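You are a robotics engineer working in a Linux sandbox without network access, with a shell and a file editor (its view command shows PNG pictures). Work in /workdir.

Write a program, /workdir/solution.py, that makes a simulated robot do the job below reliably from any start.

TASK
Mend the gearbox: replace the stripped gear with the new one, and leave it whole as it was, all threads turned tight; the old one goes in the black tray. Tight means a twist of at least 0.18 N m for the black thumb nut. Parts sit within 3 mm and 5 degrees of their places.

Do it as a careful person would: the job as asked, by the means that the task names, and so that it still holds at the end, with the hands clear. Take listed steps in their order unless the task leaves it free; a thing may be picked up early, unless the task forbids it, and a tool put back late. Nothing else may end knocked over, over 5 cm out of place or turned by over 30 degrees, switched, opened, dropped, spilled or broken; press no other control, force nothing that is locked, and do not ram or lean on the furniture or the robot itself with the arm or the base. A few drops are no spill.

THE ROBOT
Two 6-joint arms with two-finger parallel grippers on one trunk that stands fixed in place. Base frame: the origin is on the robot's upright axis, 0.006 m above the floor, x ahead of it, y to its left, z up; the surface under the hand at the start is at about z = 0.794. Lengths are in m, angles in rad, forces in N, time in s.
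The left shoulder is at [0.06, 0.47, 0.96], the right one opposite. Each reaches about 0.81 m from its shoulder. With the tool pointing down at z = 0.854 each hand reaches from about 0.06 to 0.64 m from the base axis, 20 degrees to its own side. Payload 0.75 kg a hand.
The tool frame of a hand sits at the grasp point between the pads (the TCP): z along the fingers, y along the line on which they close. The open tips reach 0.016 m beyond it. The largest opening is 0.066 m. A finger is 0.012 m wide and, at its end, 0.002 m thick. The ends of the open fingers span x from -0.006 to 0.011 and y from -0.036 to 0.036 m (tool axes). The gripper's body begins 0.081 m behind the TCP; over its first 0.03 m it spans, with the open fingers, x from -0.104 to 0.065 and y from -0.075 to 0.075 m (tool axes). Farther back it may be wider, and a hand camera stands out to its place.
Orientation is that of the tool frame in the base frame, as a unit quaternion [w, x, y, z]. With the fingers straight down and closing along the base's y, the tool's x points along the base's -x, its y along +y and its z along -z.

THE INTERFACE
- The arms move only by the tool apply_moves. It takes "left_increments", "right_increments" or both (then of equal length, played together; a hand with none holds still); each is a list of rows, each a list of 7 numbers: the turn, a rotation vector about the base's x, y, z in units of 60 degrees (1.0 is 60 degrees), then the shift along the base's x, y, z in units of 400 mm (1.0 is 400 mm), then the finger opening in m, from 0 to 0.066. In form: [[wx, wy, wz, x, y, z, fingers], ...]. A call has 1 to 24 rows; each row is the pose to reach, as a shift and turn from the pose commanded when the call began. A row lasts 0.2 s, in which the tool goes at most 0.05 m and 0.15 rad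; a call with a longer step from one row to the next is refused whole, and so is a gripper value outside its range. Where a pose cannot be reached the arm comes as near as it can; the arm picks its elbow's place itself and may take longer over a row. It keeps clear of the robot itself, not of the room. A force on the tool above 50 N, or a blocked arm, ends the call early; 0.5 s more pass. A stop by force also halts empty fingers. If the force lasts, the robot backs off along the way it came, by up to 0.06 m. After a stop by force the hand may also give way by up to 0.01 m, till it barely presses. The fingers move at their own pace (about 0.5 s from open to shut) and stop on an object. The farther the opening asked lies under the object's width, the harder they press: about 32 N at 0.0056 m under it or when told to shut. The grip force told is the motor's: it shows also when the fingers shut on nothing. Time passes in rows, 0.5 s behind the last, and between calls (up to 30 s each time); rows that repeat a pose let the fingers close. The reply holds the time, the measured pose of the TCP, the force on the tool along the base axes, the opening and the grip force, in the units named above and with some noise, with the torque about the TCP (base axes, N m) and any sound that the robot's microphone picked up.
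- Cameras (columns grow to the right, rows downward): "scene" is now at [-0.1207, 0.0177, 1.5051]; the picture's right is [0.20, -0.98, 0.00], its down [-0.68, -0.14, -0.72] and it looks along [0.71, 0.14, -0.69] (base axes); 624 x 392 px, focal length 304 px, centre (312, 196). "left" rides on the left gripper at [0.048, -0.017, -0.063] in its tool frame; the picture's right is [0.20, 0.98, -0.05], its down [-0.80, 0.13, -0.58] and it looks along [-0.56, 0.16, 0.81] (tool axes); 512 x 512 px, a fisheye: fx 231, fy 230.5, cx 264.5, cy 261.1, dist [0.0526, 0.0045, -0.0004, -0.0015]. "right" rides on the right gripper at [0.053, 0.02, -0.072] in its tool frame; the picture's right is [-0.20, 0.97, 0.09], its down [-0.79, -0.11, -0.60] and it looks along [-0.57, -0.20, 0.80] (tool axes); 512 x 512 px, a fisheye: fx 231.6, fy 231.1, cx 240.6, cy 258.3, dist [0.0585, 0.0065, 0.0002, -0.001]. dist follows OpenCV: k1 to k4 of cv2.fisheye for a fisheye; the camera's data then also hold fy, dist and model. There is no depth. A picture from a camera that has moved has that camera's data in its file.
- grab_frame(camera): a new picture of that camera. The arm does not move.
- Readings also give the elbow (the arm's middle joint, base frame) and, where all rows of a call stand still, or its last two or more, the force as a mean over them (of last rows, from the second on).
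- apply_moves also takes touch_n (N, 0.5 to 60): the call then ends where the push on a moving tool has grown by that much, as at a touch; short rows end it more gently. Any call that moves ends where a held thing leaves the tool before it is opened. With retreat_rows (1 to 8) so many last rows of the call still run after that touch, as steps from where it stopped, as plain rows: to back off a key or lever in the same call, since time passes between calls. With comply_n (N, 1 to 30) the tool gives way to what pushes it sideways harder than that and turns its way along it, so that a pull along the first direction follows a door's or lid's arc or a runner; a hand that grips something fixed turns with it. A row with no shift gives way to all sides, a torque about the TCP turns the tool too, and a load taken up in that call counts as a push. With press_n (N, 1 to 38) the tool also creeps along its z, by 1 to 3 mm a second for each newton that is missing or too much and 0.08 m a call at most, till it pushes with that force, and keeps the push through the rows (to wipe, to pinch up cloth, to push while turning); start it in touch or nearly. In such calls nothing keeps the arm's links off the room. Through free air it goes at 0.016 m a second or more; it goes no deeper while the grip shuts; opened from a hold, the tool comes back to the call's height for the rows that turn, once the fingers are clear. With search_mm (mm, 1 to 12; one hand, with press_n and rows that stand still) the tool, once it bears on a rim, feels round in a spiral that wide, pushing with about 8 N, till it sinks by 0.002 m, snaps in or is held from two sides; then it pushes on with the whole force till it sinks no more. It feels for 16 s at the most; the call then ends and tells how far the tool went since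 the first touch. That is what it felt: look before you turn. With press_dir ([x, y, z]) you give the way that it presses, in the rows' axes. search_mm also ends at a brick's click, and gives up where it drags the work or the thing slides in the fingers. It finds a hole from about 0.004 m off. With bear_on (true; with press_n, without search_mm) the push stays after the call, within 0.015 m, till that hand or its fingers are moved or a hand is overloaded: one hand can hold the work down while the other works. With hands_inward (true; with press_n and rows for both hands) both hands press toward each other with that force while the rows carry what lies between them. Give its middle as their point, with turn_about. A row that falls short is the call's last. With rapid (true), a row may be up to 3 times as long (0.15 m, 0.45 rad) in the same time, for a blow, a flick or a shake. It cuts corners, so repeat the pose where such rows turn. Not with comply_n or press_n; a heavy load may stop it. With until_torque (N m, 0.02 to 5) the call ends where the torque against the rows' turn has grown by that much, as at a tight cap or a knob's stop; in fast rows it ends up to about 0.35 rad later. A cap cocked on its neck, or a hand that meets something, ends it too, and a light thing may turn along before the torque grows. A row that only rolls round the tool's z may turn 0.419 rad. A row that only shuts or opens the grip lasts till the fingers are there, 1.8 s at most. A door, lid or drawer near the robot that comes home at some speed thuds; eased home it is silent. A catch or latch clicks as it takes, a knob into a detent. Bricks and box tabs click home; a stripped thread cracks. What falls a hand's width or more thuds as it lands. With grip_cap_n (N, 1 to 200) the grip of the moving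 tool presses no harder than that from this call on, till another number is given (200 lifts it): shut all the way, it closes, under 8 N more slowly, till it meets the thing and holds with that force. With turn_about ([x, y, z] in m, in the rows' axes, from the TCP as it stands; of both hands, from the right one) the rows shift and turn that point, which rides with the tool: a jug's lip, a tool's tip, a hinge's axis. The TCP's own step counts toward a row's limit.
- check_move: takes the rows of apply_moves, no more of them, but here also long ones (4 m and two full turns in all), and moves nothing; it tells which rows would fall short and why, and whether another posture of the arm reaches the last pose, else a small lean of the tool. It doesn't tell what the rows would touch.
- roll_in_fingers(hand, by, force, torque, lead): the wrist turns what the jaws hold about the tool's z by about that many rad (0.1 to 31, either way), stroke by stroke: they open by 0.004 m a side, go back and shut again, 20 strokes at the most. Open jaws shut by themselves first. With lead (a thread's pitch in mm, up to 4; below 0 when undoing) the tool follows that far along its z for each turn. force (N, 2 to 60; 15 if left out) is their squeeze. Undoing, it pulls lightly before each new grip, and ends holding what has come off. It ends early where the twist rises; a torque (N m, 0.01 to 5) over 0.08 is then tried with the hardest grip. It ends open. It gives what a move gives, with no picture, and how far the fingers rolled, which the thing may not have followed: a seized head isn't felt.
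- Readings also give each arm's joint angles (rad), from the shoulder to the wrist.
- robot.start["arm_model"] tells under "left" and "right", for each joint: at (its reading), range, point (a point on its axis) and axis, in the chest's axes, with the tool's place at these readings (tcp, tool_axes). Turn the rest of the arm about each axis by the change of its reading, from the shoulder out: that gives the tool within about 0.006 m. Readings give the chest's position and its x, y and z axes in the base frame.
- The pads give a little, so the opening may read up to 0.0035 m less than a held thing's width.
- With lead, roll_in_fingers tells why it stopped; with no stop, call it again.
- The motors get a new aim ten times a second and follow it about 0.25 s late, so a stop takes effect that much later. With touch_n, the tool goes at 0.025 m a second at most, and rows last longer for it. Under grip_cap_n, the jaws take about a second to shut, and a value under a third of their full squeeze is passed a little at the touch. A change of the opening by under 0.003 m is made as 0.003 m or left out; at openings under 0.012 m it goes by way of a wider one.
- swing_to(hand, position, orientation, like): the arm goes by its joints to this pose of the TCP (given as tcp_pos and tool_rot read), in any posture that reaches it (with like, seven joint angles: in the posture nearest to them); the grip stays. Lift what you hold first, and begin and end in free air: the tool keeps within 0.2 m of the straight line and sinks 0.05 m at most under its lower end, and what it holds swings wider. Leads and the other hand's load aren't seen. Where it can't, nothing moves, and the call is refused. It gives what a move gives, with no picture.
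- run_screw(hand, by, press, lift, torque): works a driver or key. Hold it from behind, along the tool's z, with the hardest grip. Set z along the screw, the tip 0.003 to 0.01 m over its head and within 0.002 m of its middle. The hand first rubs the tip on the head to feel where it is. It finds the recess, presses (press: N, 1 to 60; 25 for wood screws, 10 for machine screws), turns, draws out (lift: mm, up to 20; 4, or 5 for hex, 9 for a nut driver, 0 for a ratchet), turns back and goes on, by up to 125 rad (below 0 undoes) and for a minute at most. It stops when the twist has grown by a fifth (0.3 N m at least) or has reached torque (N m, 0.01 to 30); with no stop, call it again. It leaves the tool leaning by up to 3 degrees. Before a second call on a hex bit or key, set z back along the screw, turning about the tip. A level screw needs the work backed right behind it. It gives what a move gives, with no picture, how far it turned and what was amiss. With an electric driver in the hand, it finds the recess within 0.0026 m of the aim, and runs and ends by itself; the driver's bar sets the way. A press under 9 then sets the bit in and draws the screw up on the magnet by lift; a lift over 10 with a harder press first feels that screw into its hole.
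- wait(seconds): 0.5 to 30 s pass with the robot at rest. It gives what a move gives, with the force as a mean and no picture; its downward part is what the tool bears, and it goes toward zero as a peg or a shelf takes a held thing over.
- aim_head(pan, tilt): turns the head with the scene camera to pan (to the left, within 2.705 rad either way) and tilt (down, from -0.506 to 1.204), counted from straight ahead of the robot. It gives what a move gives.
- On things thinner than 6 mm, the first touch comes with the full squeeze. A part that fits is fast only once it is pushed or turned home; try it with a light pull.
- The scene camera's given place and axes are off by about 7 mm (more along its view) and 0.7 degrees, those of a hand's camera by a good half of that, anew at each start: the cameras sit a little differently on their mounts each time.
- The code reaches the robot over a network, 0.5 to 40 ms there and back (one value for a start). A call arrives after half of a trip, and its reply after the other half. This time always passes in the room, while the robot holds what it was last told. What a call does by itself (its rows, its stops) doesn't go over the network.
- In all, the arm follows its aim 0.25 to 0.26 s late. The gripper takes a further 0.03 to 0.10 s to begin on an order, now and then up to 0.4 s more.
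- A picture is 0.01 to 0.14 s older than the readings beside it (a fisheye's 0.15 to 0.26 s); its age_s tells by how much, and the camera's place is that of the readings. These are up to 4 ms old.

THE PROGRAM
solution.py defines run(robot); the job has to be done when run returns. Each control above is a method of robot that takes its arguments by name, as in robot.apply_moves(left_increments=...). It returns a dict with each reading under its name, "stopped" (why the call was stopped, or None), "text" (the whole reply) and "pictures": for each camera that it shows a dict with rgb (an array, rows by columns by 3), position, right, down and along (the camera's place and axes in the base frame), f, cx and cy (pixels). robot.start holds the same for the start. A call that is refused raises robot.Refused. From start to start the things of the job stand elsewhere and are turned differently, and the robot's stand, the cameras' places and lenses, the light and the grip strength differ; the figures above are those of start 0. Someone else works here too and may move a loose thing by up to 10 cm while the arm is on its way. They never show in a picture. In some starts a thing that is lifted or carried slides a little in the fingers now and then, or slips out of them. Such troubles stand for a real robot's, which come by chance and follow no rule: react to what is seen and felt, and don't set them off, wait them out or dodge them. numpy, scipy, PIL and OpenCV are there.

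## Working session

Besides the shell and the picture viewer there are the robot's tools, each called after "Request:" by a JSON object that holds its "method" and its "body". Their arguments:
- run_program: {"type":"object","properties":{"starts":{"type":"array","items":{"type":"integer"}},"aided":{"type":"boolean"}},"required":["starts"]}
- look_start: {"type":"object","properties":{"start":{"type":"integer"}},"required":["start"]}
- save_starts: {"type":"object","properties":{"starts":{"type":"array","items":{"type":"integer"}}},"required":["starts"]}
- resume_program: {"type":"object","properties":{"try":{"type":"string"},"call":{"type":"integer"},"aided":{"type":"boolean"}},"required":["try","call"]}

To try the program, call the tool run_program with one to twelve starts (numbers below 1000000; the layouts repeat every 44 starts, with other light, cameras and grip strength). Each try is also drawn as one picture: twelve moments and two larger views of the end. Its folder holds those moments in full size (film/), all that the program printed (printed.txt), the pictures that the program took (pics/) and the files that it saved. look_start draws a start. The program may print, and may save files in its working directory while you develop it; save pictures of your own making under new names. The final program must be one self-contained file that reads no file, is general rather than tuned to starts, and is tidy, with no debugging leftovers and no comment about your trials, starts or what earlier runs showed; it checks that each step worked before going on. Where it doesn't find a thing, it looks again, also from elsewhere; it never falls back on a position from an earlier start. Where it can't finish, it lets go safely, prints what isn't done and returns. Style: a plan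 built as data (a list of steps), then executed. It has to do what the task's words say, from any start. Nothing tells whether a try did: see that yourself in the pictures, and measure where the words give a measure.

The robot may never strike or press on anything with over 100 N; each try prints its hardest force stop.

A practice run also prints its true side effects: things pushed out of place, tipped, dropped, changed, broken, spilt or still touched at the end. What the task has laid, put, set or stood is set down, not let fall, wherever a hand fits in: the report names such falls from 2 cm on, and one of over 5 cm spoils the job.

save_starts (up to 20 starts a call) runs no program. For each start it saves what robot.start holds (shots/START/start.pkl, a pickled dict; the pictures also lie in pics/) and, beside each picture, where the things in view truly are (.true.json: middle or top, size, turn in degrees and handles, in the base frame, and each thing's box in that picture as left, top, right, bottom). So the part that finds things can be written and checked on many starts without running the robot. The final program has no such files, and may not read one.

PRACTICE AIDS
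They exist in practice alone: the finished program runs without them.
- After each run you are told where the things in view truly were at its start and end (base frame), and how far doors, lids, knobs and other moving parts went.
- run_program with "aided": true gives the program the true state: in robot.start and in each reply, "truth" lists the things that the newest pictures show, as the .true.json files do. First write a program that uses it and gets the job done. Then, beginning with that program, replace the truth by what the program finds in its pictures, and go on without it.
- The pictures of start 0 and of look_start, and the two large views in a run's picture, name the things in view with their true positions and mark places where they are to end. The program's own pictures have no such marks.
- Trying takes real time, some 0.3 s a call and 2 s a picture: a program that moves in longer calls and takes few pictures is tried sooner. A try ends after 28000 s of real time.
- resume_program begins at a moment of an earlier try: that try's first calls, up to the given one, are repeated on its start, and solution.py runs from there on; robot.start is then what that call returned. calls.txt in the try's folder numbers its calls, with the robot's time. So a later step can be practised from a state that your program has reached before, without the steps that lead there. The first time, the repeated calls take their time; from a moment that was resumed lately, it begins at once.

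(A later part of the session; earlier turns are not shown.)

```bash
cd /workdir && wc -l src/*.py && cat src/a_geom.py src/e_arm.py
```

```text
   101 src/a_geom.py
    44 src/b_view.py
   258 src/c_fit.py
    51 src/d_models.py
   288 src/e_arm.py
   331 src/f_world.py
    56 src/g_bench.py
   205 src/h_plan.py
   240 src/i_job.py
   539 src/j_skills.py
    56 src/z_plan.py
  2169 total
from collections import namedtuple
from contextlib import suppress

import cv2
import numpy as np
from scipy import ndimage
from scipy.linalg import block_diag
from scipy.spatial import ConvexHull
from scipy.spatial.transform import Rotation

MM = 0.001
UP = np.array([0.0, 0.0, 1.0])
EDGE_NOISE = 0.7  # pixels


class Failure(Exception):
    """A step cannot be done."""


class Mishap(Exception):
    """Something went wrong that another attempt may put right."""


# ---------------------------------------------------------------- geometry

def rot(vector):
    return cv2.Rodrigues(np.asarray(vector, float))[0]


def rotvec(matrix):
    return Rotation.from_matrix(matrix).as_rotvec()


def frame(rotation=None, origin=(0, 0, 0)):
    pose = np.eye(4)
    if rotation is not None:
        pose[:3, :3] = rotation
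    pose[:3, 3] = origin
    return pose


def level(origin, yaw=0.0):
    """An upright frame."""
    return frame(rot(UP * yaw), origin)


def inv(pose):
    return frame(pose[:3, :3].T, -pose[:3, :3].T @ pose[:3, 3])


def apply(pose, points):
    return np.asarray(points, float) @ pose[:3, :3].T + pose[:3, 3]


def shifted(pose, shift):
    return frame(pose[:3, :3], pose[:3, 3] + shift)


def nudge(six):
    """The motion given by a shift and a rotation vector."""
    return frame(rot(six[3:6]), six[:3])


def gap(goal, pose):
    """Shift and turn, in outer axes, that take pose to goal."""
    return np.r_[goal[:3, 3] - pose[:3, 3], rotvec(goal[:3, :3] @ pose[:3, :3].T)]


def moved(pose, six):
    return frame(rot(six[3:]) @ pose[:3, :3], pose[:3, 3] + six[:3])


def sized(pose, size):
    """A pose within a model, for that model at the given size."""
    return frame(pose[:3, :3], pose[:3, 3] * size)


def bearing(vectors):
    return np.arctan2(vectors[..., 1], vectors[..., 0])


def yaw_of(pose):
    return bearing(pose[:3, 0])


def tilt_of(pose):
    return np.arccos(np.clip(abs(pose[2, 2]), 0, 1))


def wrap(angle):
    return (angle + np.pi) % (2 * np.pi) - np.pi


def norm(vectors):
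    return np.linalg.norm(vectors, axis=-1)


def unit(vectors):
    return vectors / np.maximum(norm(vectors), 1e-12)[..., None]


# ---------------------------------------------------------------- arms

JOINTS = [0, 1, 3, 4, 5, 6]
STIFFNESS = np.array([80.0, 80.0, 80.0, 10.0, 10.0, 10.0])  # N m per rad
JUMP = np.array([2.0, 7.0, 7.0, 7.0, 7.0, 7.0]) * 1e-3  # how far a joint slips once it breaks loose, rad
SAG = np.array([0.0, -18.0, 0.0, 0.0, -16.0, 0.0]) * 1e-3  # lag that bears the arm's weight, rad
PRESSING = 2.8  # N m at the shoulder: more than friction gives, so the hand bears on something
SQUEEZE = 60  # a limit above the grip's full force, under which the jaws shut slowly
ELBOW_LEAST = 0.35
ROLL_MOST = 2.98
LEAN_FIRST = np.array([1, 1, 1, 0.02, 0.02, 0.02])
REST = np.array([0.3, -0.65, 1.75, 0.0, 1.8, 0.0])  # folded up beside the shoulder
WIDE = 0.066
DOWN = np.diag([-1.0, 1.0, -1.0])


def pointing_down(position, yaw):
    """A tool pose with the fingers down and the camera looking along yaw."""
    return frame(rot(UP * yaw) @ DOWN, position)


Shot = namedtuple("Shot", "view angles opening")


class Arm:
    """One arm: its kinematics, its friction and what is known about its true pose."""

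    def __init__(self, robot, side, unknowns):
        self.robot, self.side = robot, side
        self.offset, self.bend, self.play = unknowns.reshape(3, 6)  # kept up to date by World
        model, chest = robot.start["arm_model"][side], np.array(robot.start["chest position"])
        self.axes = unit(np.array(model["axis"])[JOINTS])
        self.pivots = np.array(model["point"])[JOINTS] + chest
        self.zero = np.array(model["at"])[JOINTS]
        self.tool = frame(Rotation.from_matrix(np.array(model["tool_axes"]).T).as_matrix(), model["tcp"] + chest)
        self.shoulder = self.pivots[1]
        self.link_length = norm(self.pivots[2] - self.shoulder)  # of the upper arm and of the forearm
        self.hand_length = norm(self.tool[:3, 3] - self.pivots[4])
        self.undoing = -np.sign(self.axes[5] @ self.tool[:3, 2])  # the way the last joint undoes a nut
        self.band = np.array([2.5, 22.0, 9.0, 4.0, 4.0, 4.0]) * 1e-3  # lag that friction causes, rad
        self.jaws, self.resting, self.flicked = WIDE, False, np.zeros(6, bool)
        self.take(robot.start)
        self.sag = SAG
        self.aim = self.solve(pointing_down(self.pose[:3, 3], 0), self.angles) - self.sag
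        self.first = Shot(View(robot.start["pictures"][side]), self.angles, self.opening)
        self.bracket = self.told = inv(self.pose) @ self.first.view.pose

    def forward(self, angles):
        """The tool's pose and the Jacobian at these joint angles."""
        pose, axes, pivots = np.eye(4), [], []
        for axis, pivot, angle in zip(self.axes, self.pivots, angles - self.zero):
            axes.append(pose[:3, :3] @ axis)
            pivots.append(apply(pose, pivot))
            turn = rot(axis * angle)
            pose = pose @ frame(turn, pivot - turn @ pivot)
        pose = pose @ self.tool
        return pose, np.hstack([np.cross(axes, pose[:3, 3] - pivots), axes]).T

    def solve(self, goal, angles):
        """Joint angles near the given ones that reach goal, or come near it with the elbow still bent."""
        for _ in range(30):
            pose, jacobian = self.forward(angles + self.offset)
            miss = gap(goal, moved(pose, self.play))
            if norm(miss) < 1e-5:
                break
            step = np.linalg.solve(jacobian.T @ jacobian + 1e-5 * np.eye(6), jacobian.T @ miss)
            if angles[2] + step[2] < ELBOW_LEAST:
                step[2] = ELBOW_LEAST - angles[2]
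                rest = np.arange(6) != 2
                step[rest] = np.linalg.lstsq(jacobian[:, rest] * LEAN_FIRST[:, None],
                                             (miss - jacobian[:, 2] * step[2]) * LEAN_FIRST, rcond=None)[0]
            angles = angles + step * min(1.0, 0.4 / max(abs(step).max(), 1e-9))
            if norm(step) < 1e-5:
                break
        return angles

    def take(self, reply):
        """Takes in the readings of a reply."""
        self.reply = reply
        position = np.array(reply[self.side + "_tcp_pos"])
        angles = np.array(reply[self.side + "_joint angles"])[JOINTS]
        pose, jacobian = self.forward(angles)
        self.angles = angles + np.linalg.pinv(jacobian[:3]) @ (position - pose[:3, 3])
        self.jacobian = jacobian
        self.opening = reply[self.side + "_opening"]
        wrench = np.r_[reply[self.side + "_contact_force"], reply[self.side + "_moment"]]
        self.twist, self.strain = wrench[5], wrench @ jacobian[:, 1] * np.sign(jacobian[2, 1])

    def pose_at(self, angles):
        """The best knowledge of the tool's true pose at these readings."""
        return moved(self.forward(angles + self.offset)[0], self.play)

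    @property
    def pose(self):
        return self.pose_at(self.angles)

    @property
    def mount(self):
        """The camera's true pose in the tool's axes."""
        return nudge(self.bend) @ self.bracket

    @property
    def lag(self):
        return self.aim - self.angles

    def follow(self, path, retreat=True, **options):
        """Commands a list of joint angles, in as many rows and calls as that takes. Blocked, it backs off."""
        rows = [self.aim]
        for angles in path:
            change = angles - rows[-1]
            six = self.forward(rows[-1] + change / 2)[1] @ change
            count = int(max(norm(six[:3]) / 0.044, norm(six[3:]) / (0.135 if change[:5].any() else 0.4))) + 1
            rows += list(np.linspace(rows[-1], angles, count + 1)[1:])
        self.aim, self.flicked = rows[-1], np.zeros(6, bool)
        poses = [self.forward(row + self.sag)[0] for row in rows]
        for first in range(0, len(rows) - 1, 24):
            steps = [gap(pose, poses[first]) for pose in poses[first + 1:first + 25]]
            steps = [np.r_[step[3:] / np.radians(60), step[:3] / 0.4, self.jaws].tolist() for step in steps]
            self.take(self.robot.apply_moves(**{self.side + "_increments": steps}, **options))
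            why = self.reply["stopped"] or "out of reach" in self.reply["text"] and "a place is out of reach"
            if why:
                self.aim = self.angles - self.sag
                if retreat and "left the tool" not in why:
                    self.follow(rows[norm(rows - self.angles).argmin()::-1][:4], retreat=False)
                raise Mishap(why)

    def relax(self, lag=None):
        """In free air, a lag beyond friction, or beyond the given one, counts as sag."""
        excess = self.lag - (np.clip(self.lag, -self.band, self.band) if lag is None else lag)
        self.aim, self.sag = self.aim - excess, self.sag + excess

    def go(self, *goals, pace=0.03):
        """Moves through free air along straight lines, leading each joint by its friction."""
        angles, lag, path = self.angles, self.lag, []
        for goal in goals:
            end = self.solve(goal, angles)
            roll = np.clip(wrap(end[5]), -ROLL_MOST, ROLL_MOST)
            origin = self.pose_at(angles)
            six = gap(self.pose_at(np.r_[end[:5], angles[5]]), origin)
            count = int(max(norm(six[:3]) / pace, norm(six[3:]) / 0.12)) + 1
            straight = angles
            for k, turned in enumerate(np.linspace(angles[5], roll, count + 1)[1:], 1):
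                straight = self.solve(moved(origin, six * k / count), straight)
                ahead = np.r_[straight[:5], turned]
                lag = np.clip(lag + 4 * (ahead - angles) * self.band / JUMP, -self.band, self.band)
                angles = ahead
                path.append(angles + lag)
        self.follow(path)
        note("go", self.lag * 1000, round(self.angles[5], 2), self.strain)
        if self.strain < PRESSING:
            self.relax()

    def swing(self, *postures):
        """Moves through free air joint by joint."""
        self.play[:] = 0
        self.follow(postures)
        self.relax()

    def rest(self):
        """Folds the arm and swings it out of the way."""
        if not self.resting:
            self.swing(np.r_[self.angles[0], REST[1:5], self.angles[5]], REST)
            self.resting = True

    def unfold(self, goal):
        """Swings the resting arm towards goal and unfolds it to there."""
        if self.resting:
            way = goal[:3, 3] - self.shoulder
            waist = self.axes[0, 2] * np.arctan2(way[1], way[0])
            end = self.solve(goal, np.array([waist, 0.7, 1.0, 0.0, 1.4, 0.0]))
            end[5] = np.clip(wrap(end[5]), -ROLL_MOST, ROLL_MOST)
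            self.swing(np.r_[waist, REST[1:5], end[5]], end)
            self.resting = False

    def roll(self, angle):
        """Turns the last joint alone to this angle."""
        self.follow([np.r_[self.aim[:5], angle]])

    def push(self, force):
        """Bears down with about this many newtons beyond friction; below zero it pulls up."""
        aim = self.aim.copy()
        aim[1] = self.angles[1] + np.sign(force) * self.band[1] - force * self.jacobian[2, 1] / STIFFNESS[1]
        self.follow([aim] * 2)

    def land(self, lowest, firmness=1.0):
        """Sinks till something bears the hand (True) or the tool is down at the height lowest (False)."""
        force = 1.2
        while self.pose[2, 3] > lowest:
            height = self.pose[2, 3]
            self.push(force)
            note("land", (self.pose[2, 3] - height) * 1000, self.lag * 1000, self.strain)
            still = height - self.pose[2, 3] < 0.8 * MM
            if self.strain > PRESSING * (firmness + 0.4 * (not still)) or force > 6:
                return True
            force = force + 0.9 if still else 1.2
        return False

    def wiggle(self, width, twist=0.0):
        """Circles the wrist, wider and then narrower again, so that a held part finds its way."""
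        phases = np.arange(1, 24)
        sizes = np.sin(np.pi * phases / 23) ** 0.6
        self.follow([self.aim + size * np.array([0, 0, 0, width * np.cos(1.1 * phase), width * np.sin(1.1 * phase),
                                                 twist * np.sin(1.9 * phase)]) for phase, size in zip(phases, sizes)])

    def upright(self, position):
        """The pose at position with the fingers straight down and the wrist turned as it is."""
        return pointing_down(position, yaw_of(self.pose) + np.pi)

    def trim(self, goal, tolerance, point=(0, 0, 0), length=0.0, height=None):
        """Brings a point of the tool over its goal with the wrist alone, which has the least friction.

        The tolerance also holds this length away from the point. With a height, it gives up once the hand
        is that far above or below the goal; without, it allows for the arc on which the hand will land.
        """
        for tolerance in tolerance * np.linspace(0.95, 1.7, 12):
            lever = self.pose[:3, :3] @ point
            slopes = self.jacobian[:3] + np.cross(self.jacobian[3:].T, lever).T
            miss = apply(goal, point) - apply(self.pose, point)
            if height is None:
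                miss -= slopes[:, 1] * miss[2] / slopes[2, 1]
            elif abs(miss[2]) > height:
                break
            miss[2], slopes[2] = length * gap(goal, self.pose)[5], max(length, MM) * self.jacobian[5]
            note("trim", miss * 1000, self.lag * 1000)
            if norm(miss) < tolerance:
                return True
            need = np.r_[0, 0, 0, np.linalg.solve(slopes[:, 3:], miss)]
            active = abs(need) * norm(slopes.T) > 0.55 * tolerance
            self.relax(np.where(active & self.flicked, 0.6 * need, self.lag))
            end = self.angles + np.where(active, need, self.lag)
            if not self.flicked.any():
                end[1] = self.angles[1]  # a strained shoulder would creep while the wrist shakes
            away = end - active * 0.025
            self.follow([away, away, end, end])
            self.relax(self.lag * [0.5, 1, 0.5, 1, 1, 1])
            self.flicked = active
        return False

    def reach(self, goal, tolerance=0.6 * MM, height=1.2 * MM, **trim):
        """Moves to goal and corrects what friction leaves; False if something is in the way."""
        sags, places = [], []
        for lax in np.linspace(1, 2, 8):
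            sags.append(self.sag)
            self.go(goal, pace=0.012)
            miss = gap(goal, self.pose)
            note("reach", miss * 1000, self.lag * 1000)
            if abs(miss[2]) < height * lax and norm(miss[:2]) < 2.5 * MM * lax:
                if self.trim(goal, tolerance * lax, height=height * lax + MM, **trim):
                    break
                continue
            places.append(miss[:3])
            stuck = len(places) > 2 and np.ptp(norm(np.array(places[-3:]))) < 0.1 * norm(miss[:3]) > 0.3 * MM
            if stuck or self.strain > 1.5 * PRESSING and miss[2] < -height:
                self.ease(sags[-3 if stuck else -1])
                note("blocked")
                return False
        return True

    def ease(self, sag):
        """Stops pressing: what was counted as sag since it had this value was an obstacle."""
        self.relax(self.lag + self.sag - sag)
        self.follow([self.angles] * 2)

    def grip(self, opening, force=SQUEEZE, pressing=False):
        """Works the jaws; unless it is to keep pressing, with the arm unstrained, so that the hand stays put."""
        if opening and not self.jaws:
            self.follow([self.angles] * 2)
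        self.jaws = opening
        self.follow([self.aim if pressing else self.angles] * 4, grip_cap_n=force)
        for _ in range(3):
            if abs(self.opening - opening) > 2 * MM and self.reply[self.side + "_grip_force"] < 5:
                self.take(self.robot.wait(seconds=0.5))

    def snap(self):
        """A picture of the hand's camera with the readings that go with it, taken at rest."""
        self.take(self.robot.wait(seconds=0.5))
        return Shot(View(self.robot.grab_frame(camera=self.side)["pictures"][self.side]), self.angles, self.opening)

    def calibrate(self, shots):
        """Finds where the camera truly sits from the fingers' outlines."""
        fit = Fit(lambda x: [(shot.view, fingers(moved(self.told, x), shot.opening), 2) for shot in shots],
                  [4 * MM] * 3 + [0.002] * 3, (45, 30, 16, 8, 4, 2, 2))
        note("calibrate", self.side, fit.x * 1000, fit.share)
        if fit.share < 0.5:
            raise Failure(f"the {self.side} camera does not show the fingers")
        self.bracket = moved(self.told, fit.x)
```

```bash
cd /workdir && cat src/j_skills.py
```

```text
# ---------------------------------------------------------------- the work

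STROKE = 2.9  # the wrist rolls this far to either side
TIGHT = 0.18  # N m
FRICTION, LOOSE, FIRM = 0.03, 0.125, 0.36  # twists as read: of the wrist alone, at most of a loose nut, and ample
SEATED = 1.8 * MM  # how far above its seat a held part may seem to be


class Job(Scout):
    """The skills that the plan's steps use."""

    weight = 4.0  # the push on a nut that keeps the gearbox from turning along; it grows if need be

    def raised_by(self, part):
        """How far a part is above its seat."""
        return (self.world.pose(part) - self.world.seat(part))[2, 3]

    def check_grip(self, arm, part):
        if abs(arm.opening + 1.2 * MM - part.width * self.world.size) > 3 * MM:
            raise Mishap(f"the fingers do not hold the {part.name}")

    def check_hold(self, arm, part, play=PLAY):
        """Sees how a part sits in the fingers."""
        self.check_grip(arm, part)
        local = part.local
        side = np.sign(local[1, 1])
        part.local = frame(rot(np.cross(local[:3, 1], (0, side, 0))) @ local[:3, :3], local[:3, 3] * [1, 0, 1])
        shot = arm.snap()
        if self.refine(arm, shot, part, PIVOTING if part is self.world.rod else HELD) < FAIR:
            raise Mishap(f"the {part.name} has shifted in the fingers")
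        self.tracked = self.world.track(arm, shot, play)
        note("hold", arm.opening, part.local[:3, 3] * 1000, rotvec(DOWN @ part.local[:3, :3]) * 1000, self.tracked, truth=self.world)

    # ------------------------------------------------------------ taking and putting

    def sight(self, arm, part):
        """Sees just where a part lies or sits."""
        shot, last = self.look(arm), part.local
        if part.holder is self.world:
            seen = self.tracked and self.refine(arm, shot, part, part.slack or THREADED) > FAIR
        else:
            seen = self.glimpse(arm, shot, part)
        if not seen or norm((part.local - last)[:3, 3]) > 0.02:
            raise Mishap(f"the {part.name} is not where it was")

    def grasp(self, part, choice):
        """Brings the fingers down round a part, looking as they go, and shuts them."""
        world, arm = self.world, choice.arm
        world.assign(part, part.holder, choice.source)
        top = (part.half[1] + 5 * MM if part.upset else part.height - part.grip[2]) * world.size
        length = 0 if part.round else 0.03

        def goal(height):
            tool = world.pose(part) @ choice.grip
            return shifted(tool, way_up(tool) * height)

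        arm.jaws = self.planner.opening(part)
        self.travel(arm, goal(top + 0.03))
        self.sight(arm, part)
        for _ in range(3):
            arm.reach(goal(top + 5 * MM), 1.5 * MM, 3 * MM, length=length)
            self.sight(arm, part)
            if norm(gap(goal(0), arm.pose)[:2]) < 4 * MM:
                break
        thin = part.holder is None and apply(part.local, part.grip)[2] < world.table + 3 * MM and part is world.cover
        if thin:
            arm.trim(goal(top), 0.7 * MM, length=length)
            arm.land(goal(-4 * MM)[2, 3])
        else:
            arm.reach(goal(0), MM, length=length)
        arm.grip(0, pressing=thin)

    def pick(self, part, choice):
        """Grips a part and lifts it clear."""
        world, arm = self.world, choice.arm
        seated = part.holder is world
        self.grasp(part, choice)
        world.assign(part, arm)
        world.loosen(SLIDE * seated)
        self.check_hold(arm, part, STRAIN)
        tips = [[(x, side * arm.opening / 2, TIP) for x in (-MM, 8.7 * MM)] for side in (1, -1)]
        bite = part.height * world.size - apply(inv(part.local), tips)[..., 2].min(1).max()
        note("bite", part.name, bite * 1000)
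        if bite < 1.5 * MM and not part.upset:
            raise Mishap(f"the fingers have too little of the {part.name}")
        low = arm.pose
        arm.go(shifted(low, UP * (part.free * world.size * seated + 8 * MM)), pace=0.004)
        world.loosen(SLIDE * seated)
        self.check_hold(arm, part)
        if seated and not self.tracked:
            arm.go(low, pace=0.004)
            raise Mishap(f"the gearbox moved with the {part.name}")

    def release(self, arm, part, holder):
        """Lets go of a part that has landed and draws the hand up."""
        self.world.assign(part, holder)
        arm.grip(self.planner.opening(part))
        arm.go(shifted(arm.pose, way_up(arm.pose) * (part.height - part.grip[2] + 12 * MM)), pace=0.008)

    def lower(self, arm, part, target, clearance=2 * MM):
        """Lowers a held part to the table at target and lets go of it there."""
        goal = target @ inv(part.local)
        self.travel(arm, shifted(goal, 0.03 * UP))
        arm.go(shifted(goal, clearance * UP), pace=0.008)
        if not arm.land(goal[2, 3] - 0.015):
            raise Mishap(f"nothing bears the {part.name}")
        note("landed", gap(goal, arm.pose) * 1000)
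        self.release(arm, part, None)
        part.local, part.booked = level(part.local[:3, 3], yaw_of(part.local)), None

    def stand(self, arm, part, stands):
        """The best of the stands for a part as the arm holds it."""
        return self.planner.best(arm, stands, inv(part.local), self.planner.opening(part))[1]

    def set_down(self, arm, part, stands):
        """Puts a held part down on one of the stands."""
        self.lower(arm, part, self.stand(arm, part, stands), 4 * MM)
        self.sight(arm, part)

    def insert(self, arm, part, target, depth):
        """Lowers a held part onto its shaft, studs or guide, till it is at most depth above target."""
        world = self.world
        target = inv(world.box) @ target
        mouth, length = part.free * world.size, 0 if part.round else 0.7 * part.half[0]
        firmness = 1.0 if part in (world.rod, *world.nuts) else 1.5

        def goal(height):
            return shifted(world.box @ target, UP * height) @ inv(part.local)

        def see(play):
            self.check_hold(arm, part, play)
            if not self.tracked:
                raise Mishap("the gearbox is not where it was")

        see(PLAY)
        for _ in range(3):
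            arm.reach(goal(mouth + 5 * MM), 1.5 * MM, 2.5 * MM, point=part.local[:3, 3], length=length)
            see(PLAY)
            arm.trim(goal(0.55 * mouth if part is world.rod else mouth), 0.6 * MM, part.local[:3, 3], length)
            for width in (0, 0.014, 0.02, 0.026):
                if width:
                    arm.wiggle(width, 1.5 * width * (not part.round))
                if not arm.land(goal(min(mouth, self.raised_by(part)) - 3 * MM)[2, 3], firmness):
                    if self.raised_by(part) > 8 * MM:
                        arm.go(goal(4 * MM), pace=0.004)
                    arm.land(goal(-4 * MM)[2, 3], firmness)
                note("down", width, self.raised_by(part) * 1000, gap(goal(0), arm.pose) * 1000)
                if self.raised_by(part) < depth:
                    break
            world.loosen()
            see(STRAIN)
            note("seen", self.raised_by(part) * 1000, gap(goal(0), arm.pose) * 1000)
            if self.raised_by(part) < depth and norm(gap(goal(0), arm.pose)[:2]) < 2.5 * MM:
                return
            arm.go(shifted(arm.pose, UP * (mouth + 5 * MM - self.raised_by(part))), pace=0.004)
        raise Mishap(f"the {part.name} does not go into its seat")

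    def fetch(self, part, place):
        """Takes up a part with an arm that reaches its place; by way of the table if none reaches both."""
        planner = self.planner
        for _ in range(4):
            stands = place(part)
            choice = planner.choose(part, stands)
            note("choice", part.name, choice.arm.side, choice.cost, rotvec(choice.grip[:3, :3] @ DOWN), choice.target[:3, 3] * 1000)
            relay = None
            if choice.cost > AWKWARD:
                stands = planner.aside(part, self.world.nearest(stands.poses[0, :3, 3]))
                relay = planner.choose(part, stands)
                note("relay", part.name, relay.arm.side, relay.cost, rotvec(relay.grip[:3, :3] @ DOWN), relay.target[:3, 3] * 1000)
            if relay is None or relay.cost > choice.cost - 4 or norm((relay.target - relay.source)[:3, 3]) < 0.03:
                self.pick(part, choice)
                return choice.arm
            self.pick(part, relay)
            self.set_down(relay.arm, part, stands)
        raise Failure(f"no arm can take the {part.name} to its place")

    def take_out(self, part):
        """Lifts a part out of the gearbox and lays it aside."""
        if part.holder is self.world:
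            stands = self.planner.aside(part)
            choice = self.planner.choose(part, stands)
            note("choice", part.name, choice.arm.side, choice.cost, rotvec(choice.grip[:3, :3] @ DOWN), choice.target[:3, 3] * 1000)
            self.pick(part, choice)
            self.set_down(choice.arm, part, stands)

    def discard(self, part):
        """Sets a part down in the black tray."""
        tray = self.world.bin
        arm = self.fetch(part, self.planner.tray)
        self.travel(arm, self.raised(self.stand(arm, part, self.planner.tray(part)) @ inv(part.local)))
        if not self.glimpse(arm, arm.snap(), tray):
            self.seek_tray(tray, arm)
        self.set_down(arm, part, self.planner.tray(part))
        if outside(apply(inv(tray.local), part.local[:3, 3]), tray.half) > -0.018:
            raise Mishap(f"the {part.name} is not in the {tray.name}")

    def check_seat(self, arm, part, height=2 * MM):
        """Sees that a part that was let go of sits in its seat, at most this far above it."""
        world, part.local = self.world, part.seat.copy()
        world.loosen()
        if self.refine(arm, self.look(arm), part, np.maximum(part.slack or 0, THREADED)) < GOOD:
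            raise Mishap(f"the {part.name} is not to be seen in its seat")
        miss = gap(part.local, part.seat)
        note("seated", part.name, miss * 1000)
        miss[0] *= 0.25 if part is world.rod else 1  # it can still be slid along
        if not self.tracked or norm(miss[:3]) > 2.5 * MM or miss[2] > height or norm(miss[3:]) > 0.07:
            raise Mishap(f"the {part.name} does not sit well")

    def put_in(self, part):
        """Puts a part into its seat in the gearbox."""
        if part is self.world.cover and self.world.rod.holder is not self.world:
            self.align(self.world.rod)
        arm = self.fetch(part, self.planner.seat)
        target = self.stand(arm, part, self.planner.seat(part))
        self.travel(arm, shifted(target, UP * (part.free + 0.025)) @ inv(part.local))
        self.insert(arm, part, target, SEATED)
        self.release(arm, part, self.world)
        self.check_seat(arm, part)

    def align(self, rod):
        """Slides the rod along its guide, by its outer end, till it is in its place."""
        world = self.world
        if rod.holder is not world:
            if world.cover.holder is world:
                raise Mishap(f"the {rod.name} is not in its guide")
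            self.put_in(rod)
        arm = self.view(apply(world.seat(rod), (0.02, 0, 0)), 0.13)[0]

        def short():
            return world.box[:3, 0] * (rod.seat - rod.local)[0, 3] * world.size

        for _ in range(5):
            self.sight(arm, rod)
            note("align", rod.local[:3, 3] * 1000)
            if norm(short()) < 1.6 * MM:
                return
            choice = self.planner.choose(rod, self.planner.present(rod))
            arm = choice.arm
            self.grasp(rod, choice._replace(grip=shifted(choice.grip, (0.012, 0, 0))))
            self.check_grip(arm, rod)
            goal = shifted(arm.pose, short())
            world.assign(rod, arm)
            arm.reach(goal, 0.8 * MM, 3 * MM)
            self.release(arm, rod, world)
            self.check_seat(arm, rod)
        raise Mishap(f"the {rod.name} does not slide to its place")

    # ------------------------------------------------------------ the gearbox as a whole

    def drag(self, stands):
        """Grips the gearbox by its cover and slides it over the table to one of the stands."""
        world, case = self.world, self.world.case
        _, arm, grip, _, target = choice = self.planner.choose(case, stands)
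        note("drag", arm.side, choice.cost, rotvec(grip[:3, :3] @ DOWN), gap(target, world.box) * 1000)
        arm.jaws = WIDE
        self.travel(arm, shifted(world.box @ grip, 0.04 * UP))
        for height in (0.014, 0):
            self.look(arm)
            if not self.tracked:
                raise Mishap("the gearbox is not where it was")
            arm.reach(shifted(world.box @ grip, height * UP), 1.2 * MM, 2 * MM, length=0.03)
        arm.grip(0)
        self.check_grip(arm, case)
        grip, sag = inv(world.box) @ arm.pose, arm.sag
        for _ in range(30):
            miss = gap(target @ grip, arm.pose)
            left = max(norm(miss[:2]) / 0.009, abs(miss[5]) / 0.06)
            note("dragging", miss * 1000, (arm.sag - sag) * 1000)
            if left < 0.5 or abs(arm.sag - sag).max() > 0.3:
                break
            miss[[0, 1, 5]] /= max(left, 1)
            arm.go(moved(arm.pose, miss), pace=0.004)
            arm.relax()
        arm.ease(sag)
        arm.grip(WIDE)
        pose = arm.pose @ inv(grip)
        world.state[[0, 1, 3]] = *pose[:2, 3], yaw_of(pose)
        self.seek_box(arm)
        note("dragged", gap(target, world.box) * 1000, truth=world)

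    def draw_near(self):
        """Slides the gearbox if the arms would be at full stretch over its nuts, or if it has turned far."""
        planner = self.planner
        for _ in range(2):
            stands, now = planner.slid(self.home, True), planner.stretch(self.world.box[None])[0]
            askew = abs(gap(self.home, self.world.box)[5]) > 0.42
            if not askew and now < 4 + planner.stretch(stands.poses[[stands.costs.argmin()]])[0]:
                break
            self.drag(stands)

    def slide_home(self):
        """Slides the gearbox back to where it stood."""
        for _ in range(3):
            miss = gap(self.home, self.world.box)
            if norm(miss[:2]) < 0.03 and abs(miss[5]) < 0.3:
                return
            self.drag(self.planner.slid(self.home, False))
        raise Failure("the gearbox does not slide back")

    # ------------------------------------------------------------ nuts

    def watch(self, arm, nut, threaded=True):
        """How far a gripped nut stands above its seat, by a new picture."""
        world = self.world
        before = world.box  # note
        self.check_grip(arm, nut)
        world.loosen(pivot=world.seat(nut)[:3, 3])
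        shot = arm.snap()
        if not world.track(arm, shot, STRAIN):
            raise Mishap(f"the gearbox moved with the {nut.name}")
        share, pose = self.on_seat(arm, shot, nut) if threaded else (0, None)
        if share > FAIR:
            world.assign(nut, arm, level(pose[:3, 3], yaw_of(arm.pose) + np.pi))
        elif self.refine(arm, shot, nut, HELD) < FAIR:
            raise Mishap(f"the {nut.name} has shifted in the fingers")
        note("nut", round(self.raised_by(nut) * 1000, 2), share, nut.local[:3, 3] * 1000, self.leeway(arm, nut) * 1000, gap(world.box, before)[5])
        return self.raised_by(nut)

    def swung(self, arm, nut):
        """Whether the gearbox has turned along with a nut. If so, the hand bears down harder from now on."""
        before = self.world.box
        self.watch(arm, nut)
        swung = abs(gap(self.world.box, before)[5]) > 0.05
        self.weight = min(self.weight + 1.5 * swung, 7)
        return swung

    def leeway(self, arm, nut):
        """How far the fingertips are above the cover."""
        return (arm.pose - self.world.seat(nut))[2, 3] - TIP

    def seize(self, arm, nut, roll, force):
        """Grips a nut on its stud afresh, with the wrist rolled to this angle."""
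        world = self.world
        place = world.seat(nut)[:3, 3] + UP * np.clip(self.raised_by(nut), 0, nut.free * world.size + MM)
        tcp = place + self.planner.grip(nut)[:3, 3]
        world.assign(nut, world, level(place))
        arm.grip(self.planner.opening(nut) + 4 * MM)
        if self.leeway(arm, nut) < 3.5 * MM or norm(arm.pose[:2, 3] - tcp[:2]) > 3 * MM:
            arm.go(shifted(arm.pose, 0.015 * UP), arm.upright(tcp + 0.012 * UP), pace=0.008)
        arm.roll(roll)
        if not arm.reach(arm.upright(tcp), MM):
            raise Mishap(f"the fingers do not get round the {nut.name}")
        arm.grip(0, force)
        world.assign(nut, arm, level(place, yaw_of(arm.pose) + np.pi))
        self.check_grip(arm, nut)

    def straddle(self, nut):
        """Brings open fingers down on both sides of a nut on its stud; gives the arm."""
        world, grip = self.world, self.planner.grip(nut)
        arm = self.world.nearest(world.seat(nut)[:3, 3])
        arm.jaws = self.planner.opening(nut)
        world.assign(nut, world, self.planner.best(arm, self.planner.present(nut), grip, arm.jaws)[1])
        self.travel(arm, shifted(world.pose(nut) @ grip, 0.03 * UP))
        self.sight(arm, nut)
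        arm.go(shifted(world.pose(nut) @ grip, 2 * MM * UP), pace=0.012)
        return arm

    def crack(self, arm, nut):
        """Begins to undo a gripped nut in small steps; True if it then turns freely."""
        arm.push(self.weight - 3)
        for _ in range(4):
            arm.roll(arm.aim[5] + 0.17 * arm.undoing)
            twist = arm.twist
            if self.swung(arm, nut):
                break
            note("crack", twist, arm.twist)
            if min(twist, arm.twist) > -LOOSE:
                arm.push(0)
                return True
        return False

    def tug(self, arm, nut):
        """Pulls lightly on a gripped nut; True if it comes off its stud."""
        low = self.raised_by(nut)
        for least in (1 * MM, 2 * MM, 3 * MM):
            arm.push(-1.5)
            height = self.watch(arm, nut, False)
            if height > min(low + 4 * MM, nut.free * self.world.size + 2.5 * MM):
                return True
            if height < low + least:
                break
        arm.push(1)
        return False

    def unscrew(self, nut):
        """Turns a nut off its stud and lays it aside."""
        world = self.world
        if nut.holder is not world:
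            return
        self.draw_near()
        self.planner.book()
        arm = self.straddle(nut)
        loose = False
        for stroke in range(18):
            self.seize(arm, nut, -STROKE * arm.undoing, 15 if loose else SQUEEZE)
            loose = loose or self.crack(arm, nut)
            if not loose:
                continue
            arm.roll(STROKE * arm.undoing)
            if (self.watch(arm, nut) > 3.5 * MM or stroke > 6) and self.tug(arm, nut):
                break
        else:
            raise Mishap(f"the {nut.name} does not come off")
        arm.grip(0)
        arm.go(shifted(arm.pose, 0.01 * UP), pace=0.005)
        self.check_hold(arm, nut)
        self.set_down(arm, nut, self.planner.aside(nut))

    def start_thread(self, nut):
        """Sets a nut on its stud and gives it a first turn; gives the arm."""
        world = self.world
        arm = self.fetch(nut, self.planner.seat)
        self.travel(arm, shifted(self.stand(arm, nut, self.planner.seat(nut)), 0.03 * UP) @ inv(nut.local))
        arm.roll(STROKE * arm.undoing)
        self.insert(arm, nut, level(world.seat(nut)[:3, 3], yaw_of(world.pose(nut))), nut.free * world.size + SEATED)
        if self.leeway(arm, nut) > 3 * MM:
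            arm.push(0.5)
            arm.roll(-STROKE * arm.undoing)
        self.watch(arm, nut)
        return arm

    def wind(self, arm):
        """Turns a gripped nut on in steps; True if it resists before the wrist's range is used up."""
        arm.push(1)
        while arm.aim[5] * arm.undoing > 0.7 - ROLL_MOST:
            arm.roll(arm.aim[5] - 0.2 * arm.undoing)
            if arm.twist > LOOSE:
                return True
        return False

    def tighten(self, arm, nut):
        """Bears down on a gripped nut and twists it till it is firm or the gearbox gives; gives the twist it stood."""
        self.watch(arm, nut)
        arm.push(self.weight)
        twists = []
        for step in range(1, 10):
            arm.roll(arm.aim[5] - 0.05 * arm.undoing)
            twists.append(arm.twist)
            mean = sum(twists[-3:]) / 3
            if mean > FIRM or step % 3 == 0 and (mean < LOOSE or self.swung(arm, nut)):
                break
        note("twist", self.weight, *twists, arm.opening)
        arm.roll(arm.angles[5])
        arm.push(1)
        return np.convolve(twists, np.ones(3) / 3).max() - FRICTION

    def screw_on(self, nut):
        """Screws a nut onto its stud till it has stood more than a tight twist in at least two grips."""
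        world = self.world
        self.draw_near()
        fresh = nut.holder is not world
        arm = self.start_thread(nut) if fresh else self.straddle(nut)
        proof = twist = 0.0
        for stroke in range(18):
            briskly = fresh and stroke < 3 and self.raised_by(nut) > 2 * MM
            self.seize(arm, nut, STROKE * arm.undoing, 18 if briskly else SQUEEZE)
            if briskly:
                arm.push(1)
                arm.roll(-STROKE * arm.undoing)
            elif twist > LOOSE or self.wind(arm):
                twist = self.tighten(arm, nut)
            if self.watch(arm, nut) < SEATED and self.leeway(arm, nut) > 1.5 * MM:
                proof += np.clip((twist - TIGHT) / 0.11, 0, 1)
            if proof > 1.5:
                break
        self.release(arm, nut, world)
        if self.raised_by(nut) > 4 * MM:
            self.unscrew(nut)
            raise Mishap(f"the thread of the {nut.name} has not taken")
        self.check_seat(arm, nut, 1.3 * MM)
        if proof <= 1.5:
            raise Mishap(f"the {nut.name} does not get tight")

    # ------------------------------------------------------------ after a mishap

    def let_go(self):
        """Frees the hands. A part that is still held stays where it has a support, or is laid aside."""
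        world = self.world
        for arm in world.arms:
            arm.take(self.robot.wait(seconds=0.5))
            for part in [part for part in world.parts if part.holder is arm]:
                pose = world.pose(part)
                reach = part.free * world.size + (MM if part in world.nuts else -2 * MM)
                borne = norm((pose - world.seat(part))[:2, 3]) < 6 * MM and self.raised_by(part) < reach
                note("letgo", part.name, arm.opening, borne, pose[:3, 3] * 1000)
                if arm.opening > 4 * MM and not borne and pose[2, 3] > world.table + 8 * MM:
                    self.lower(arm, part, self.stand(arm, part, self.planner.aside(part)), 0.02)
                else:
                    self.release(arm, part, world if borne else None)
            if not arm.jaws:
                arm.grip(WIDE)
            self.rise(arm)

    def retrieve(self, part):
        """Finds a part that has gone astray, and leaves it upright and clear of the gearbox."""
        world, planner = self.world, self.planner
        for _ in range(8):
            self.seek(part)
            stray = planner.present(part).cramped or tilt_of(part.local) > 0.1
            if part is world.rod and not stray:
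                part.upset = self.rolled(part)
            if not part.upset and not stray:
                return
            choice = planner.righting(part) if part.upset else planner.choose(part, planner.aside(part))
            note("retrieve", part.name, part.upset, choice.arm.side, choice.cost, [round(tilt_of(p @ choice.grip), 2) for p in choice[3:]], choice.target[:3, 3] * 1000)
            self.pick(part, choice)
            if part.upset:
                goal = choice.target @ choice.grip
                goal[2, 3] += world.table + 3 * MM - part.lowest(goal @ part.local, world.size)
                self.travel(choice.arm, shifted(goal, 0.02 * UP))
                choice.arm.reach(goal, 5 * MM, 1.5 * MM)
                self.release(choice.arm, part, None)
            else:
                self.set_down(choice.arm, part, planner.aside(part))
        raise Failure(f"the {part.name} does not stand upright")

    def recover(self, parts):
        """Frees the hands and finds the gearbox and these parts again, and the rod, which lies loose in it."""
        world = self.world
        touched = any(world.room(apply(arm.pose, (0, 0, TIP)), world.parts + world.trays) < 0.01 for arm in world.arms)
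        self.let_go()
        if self.home is None:
            return
        last = world.box
        arm, shot = self.seek_box()
        if not touched and norm((world.box - last)[:2, 3]) > 0.02:
            self.home = moved(self.home, gap(world.box, last))  # someone else has moved it
        exposed = world.rod.holder is world and world.cover.holder is not world and world.rod not in parts
        for part in parts + [world.rod] * exposed:
            share, pose = self.on_seat(arm, shot, part)
            note("on_seat", part.name, share)
            if share > (GOOD if part.holder is world else SURE):
                world.assign(part, world, pose)
                part.upset = 0.0
            else:
                world.assign(part, None)
                self.retrieve(part)
                arm, shot = self.seek_box()
```

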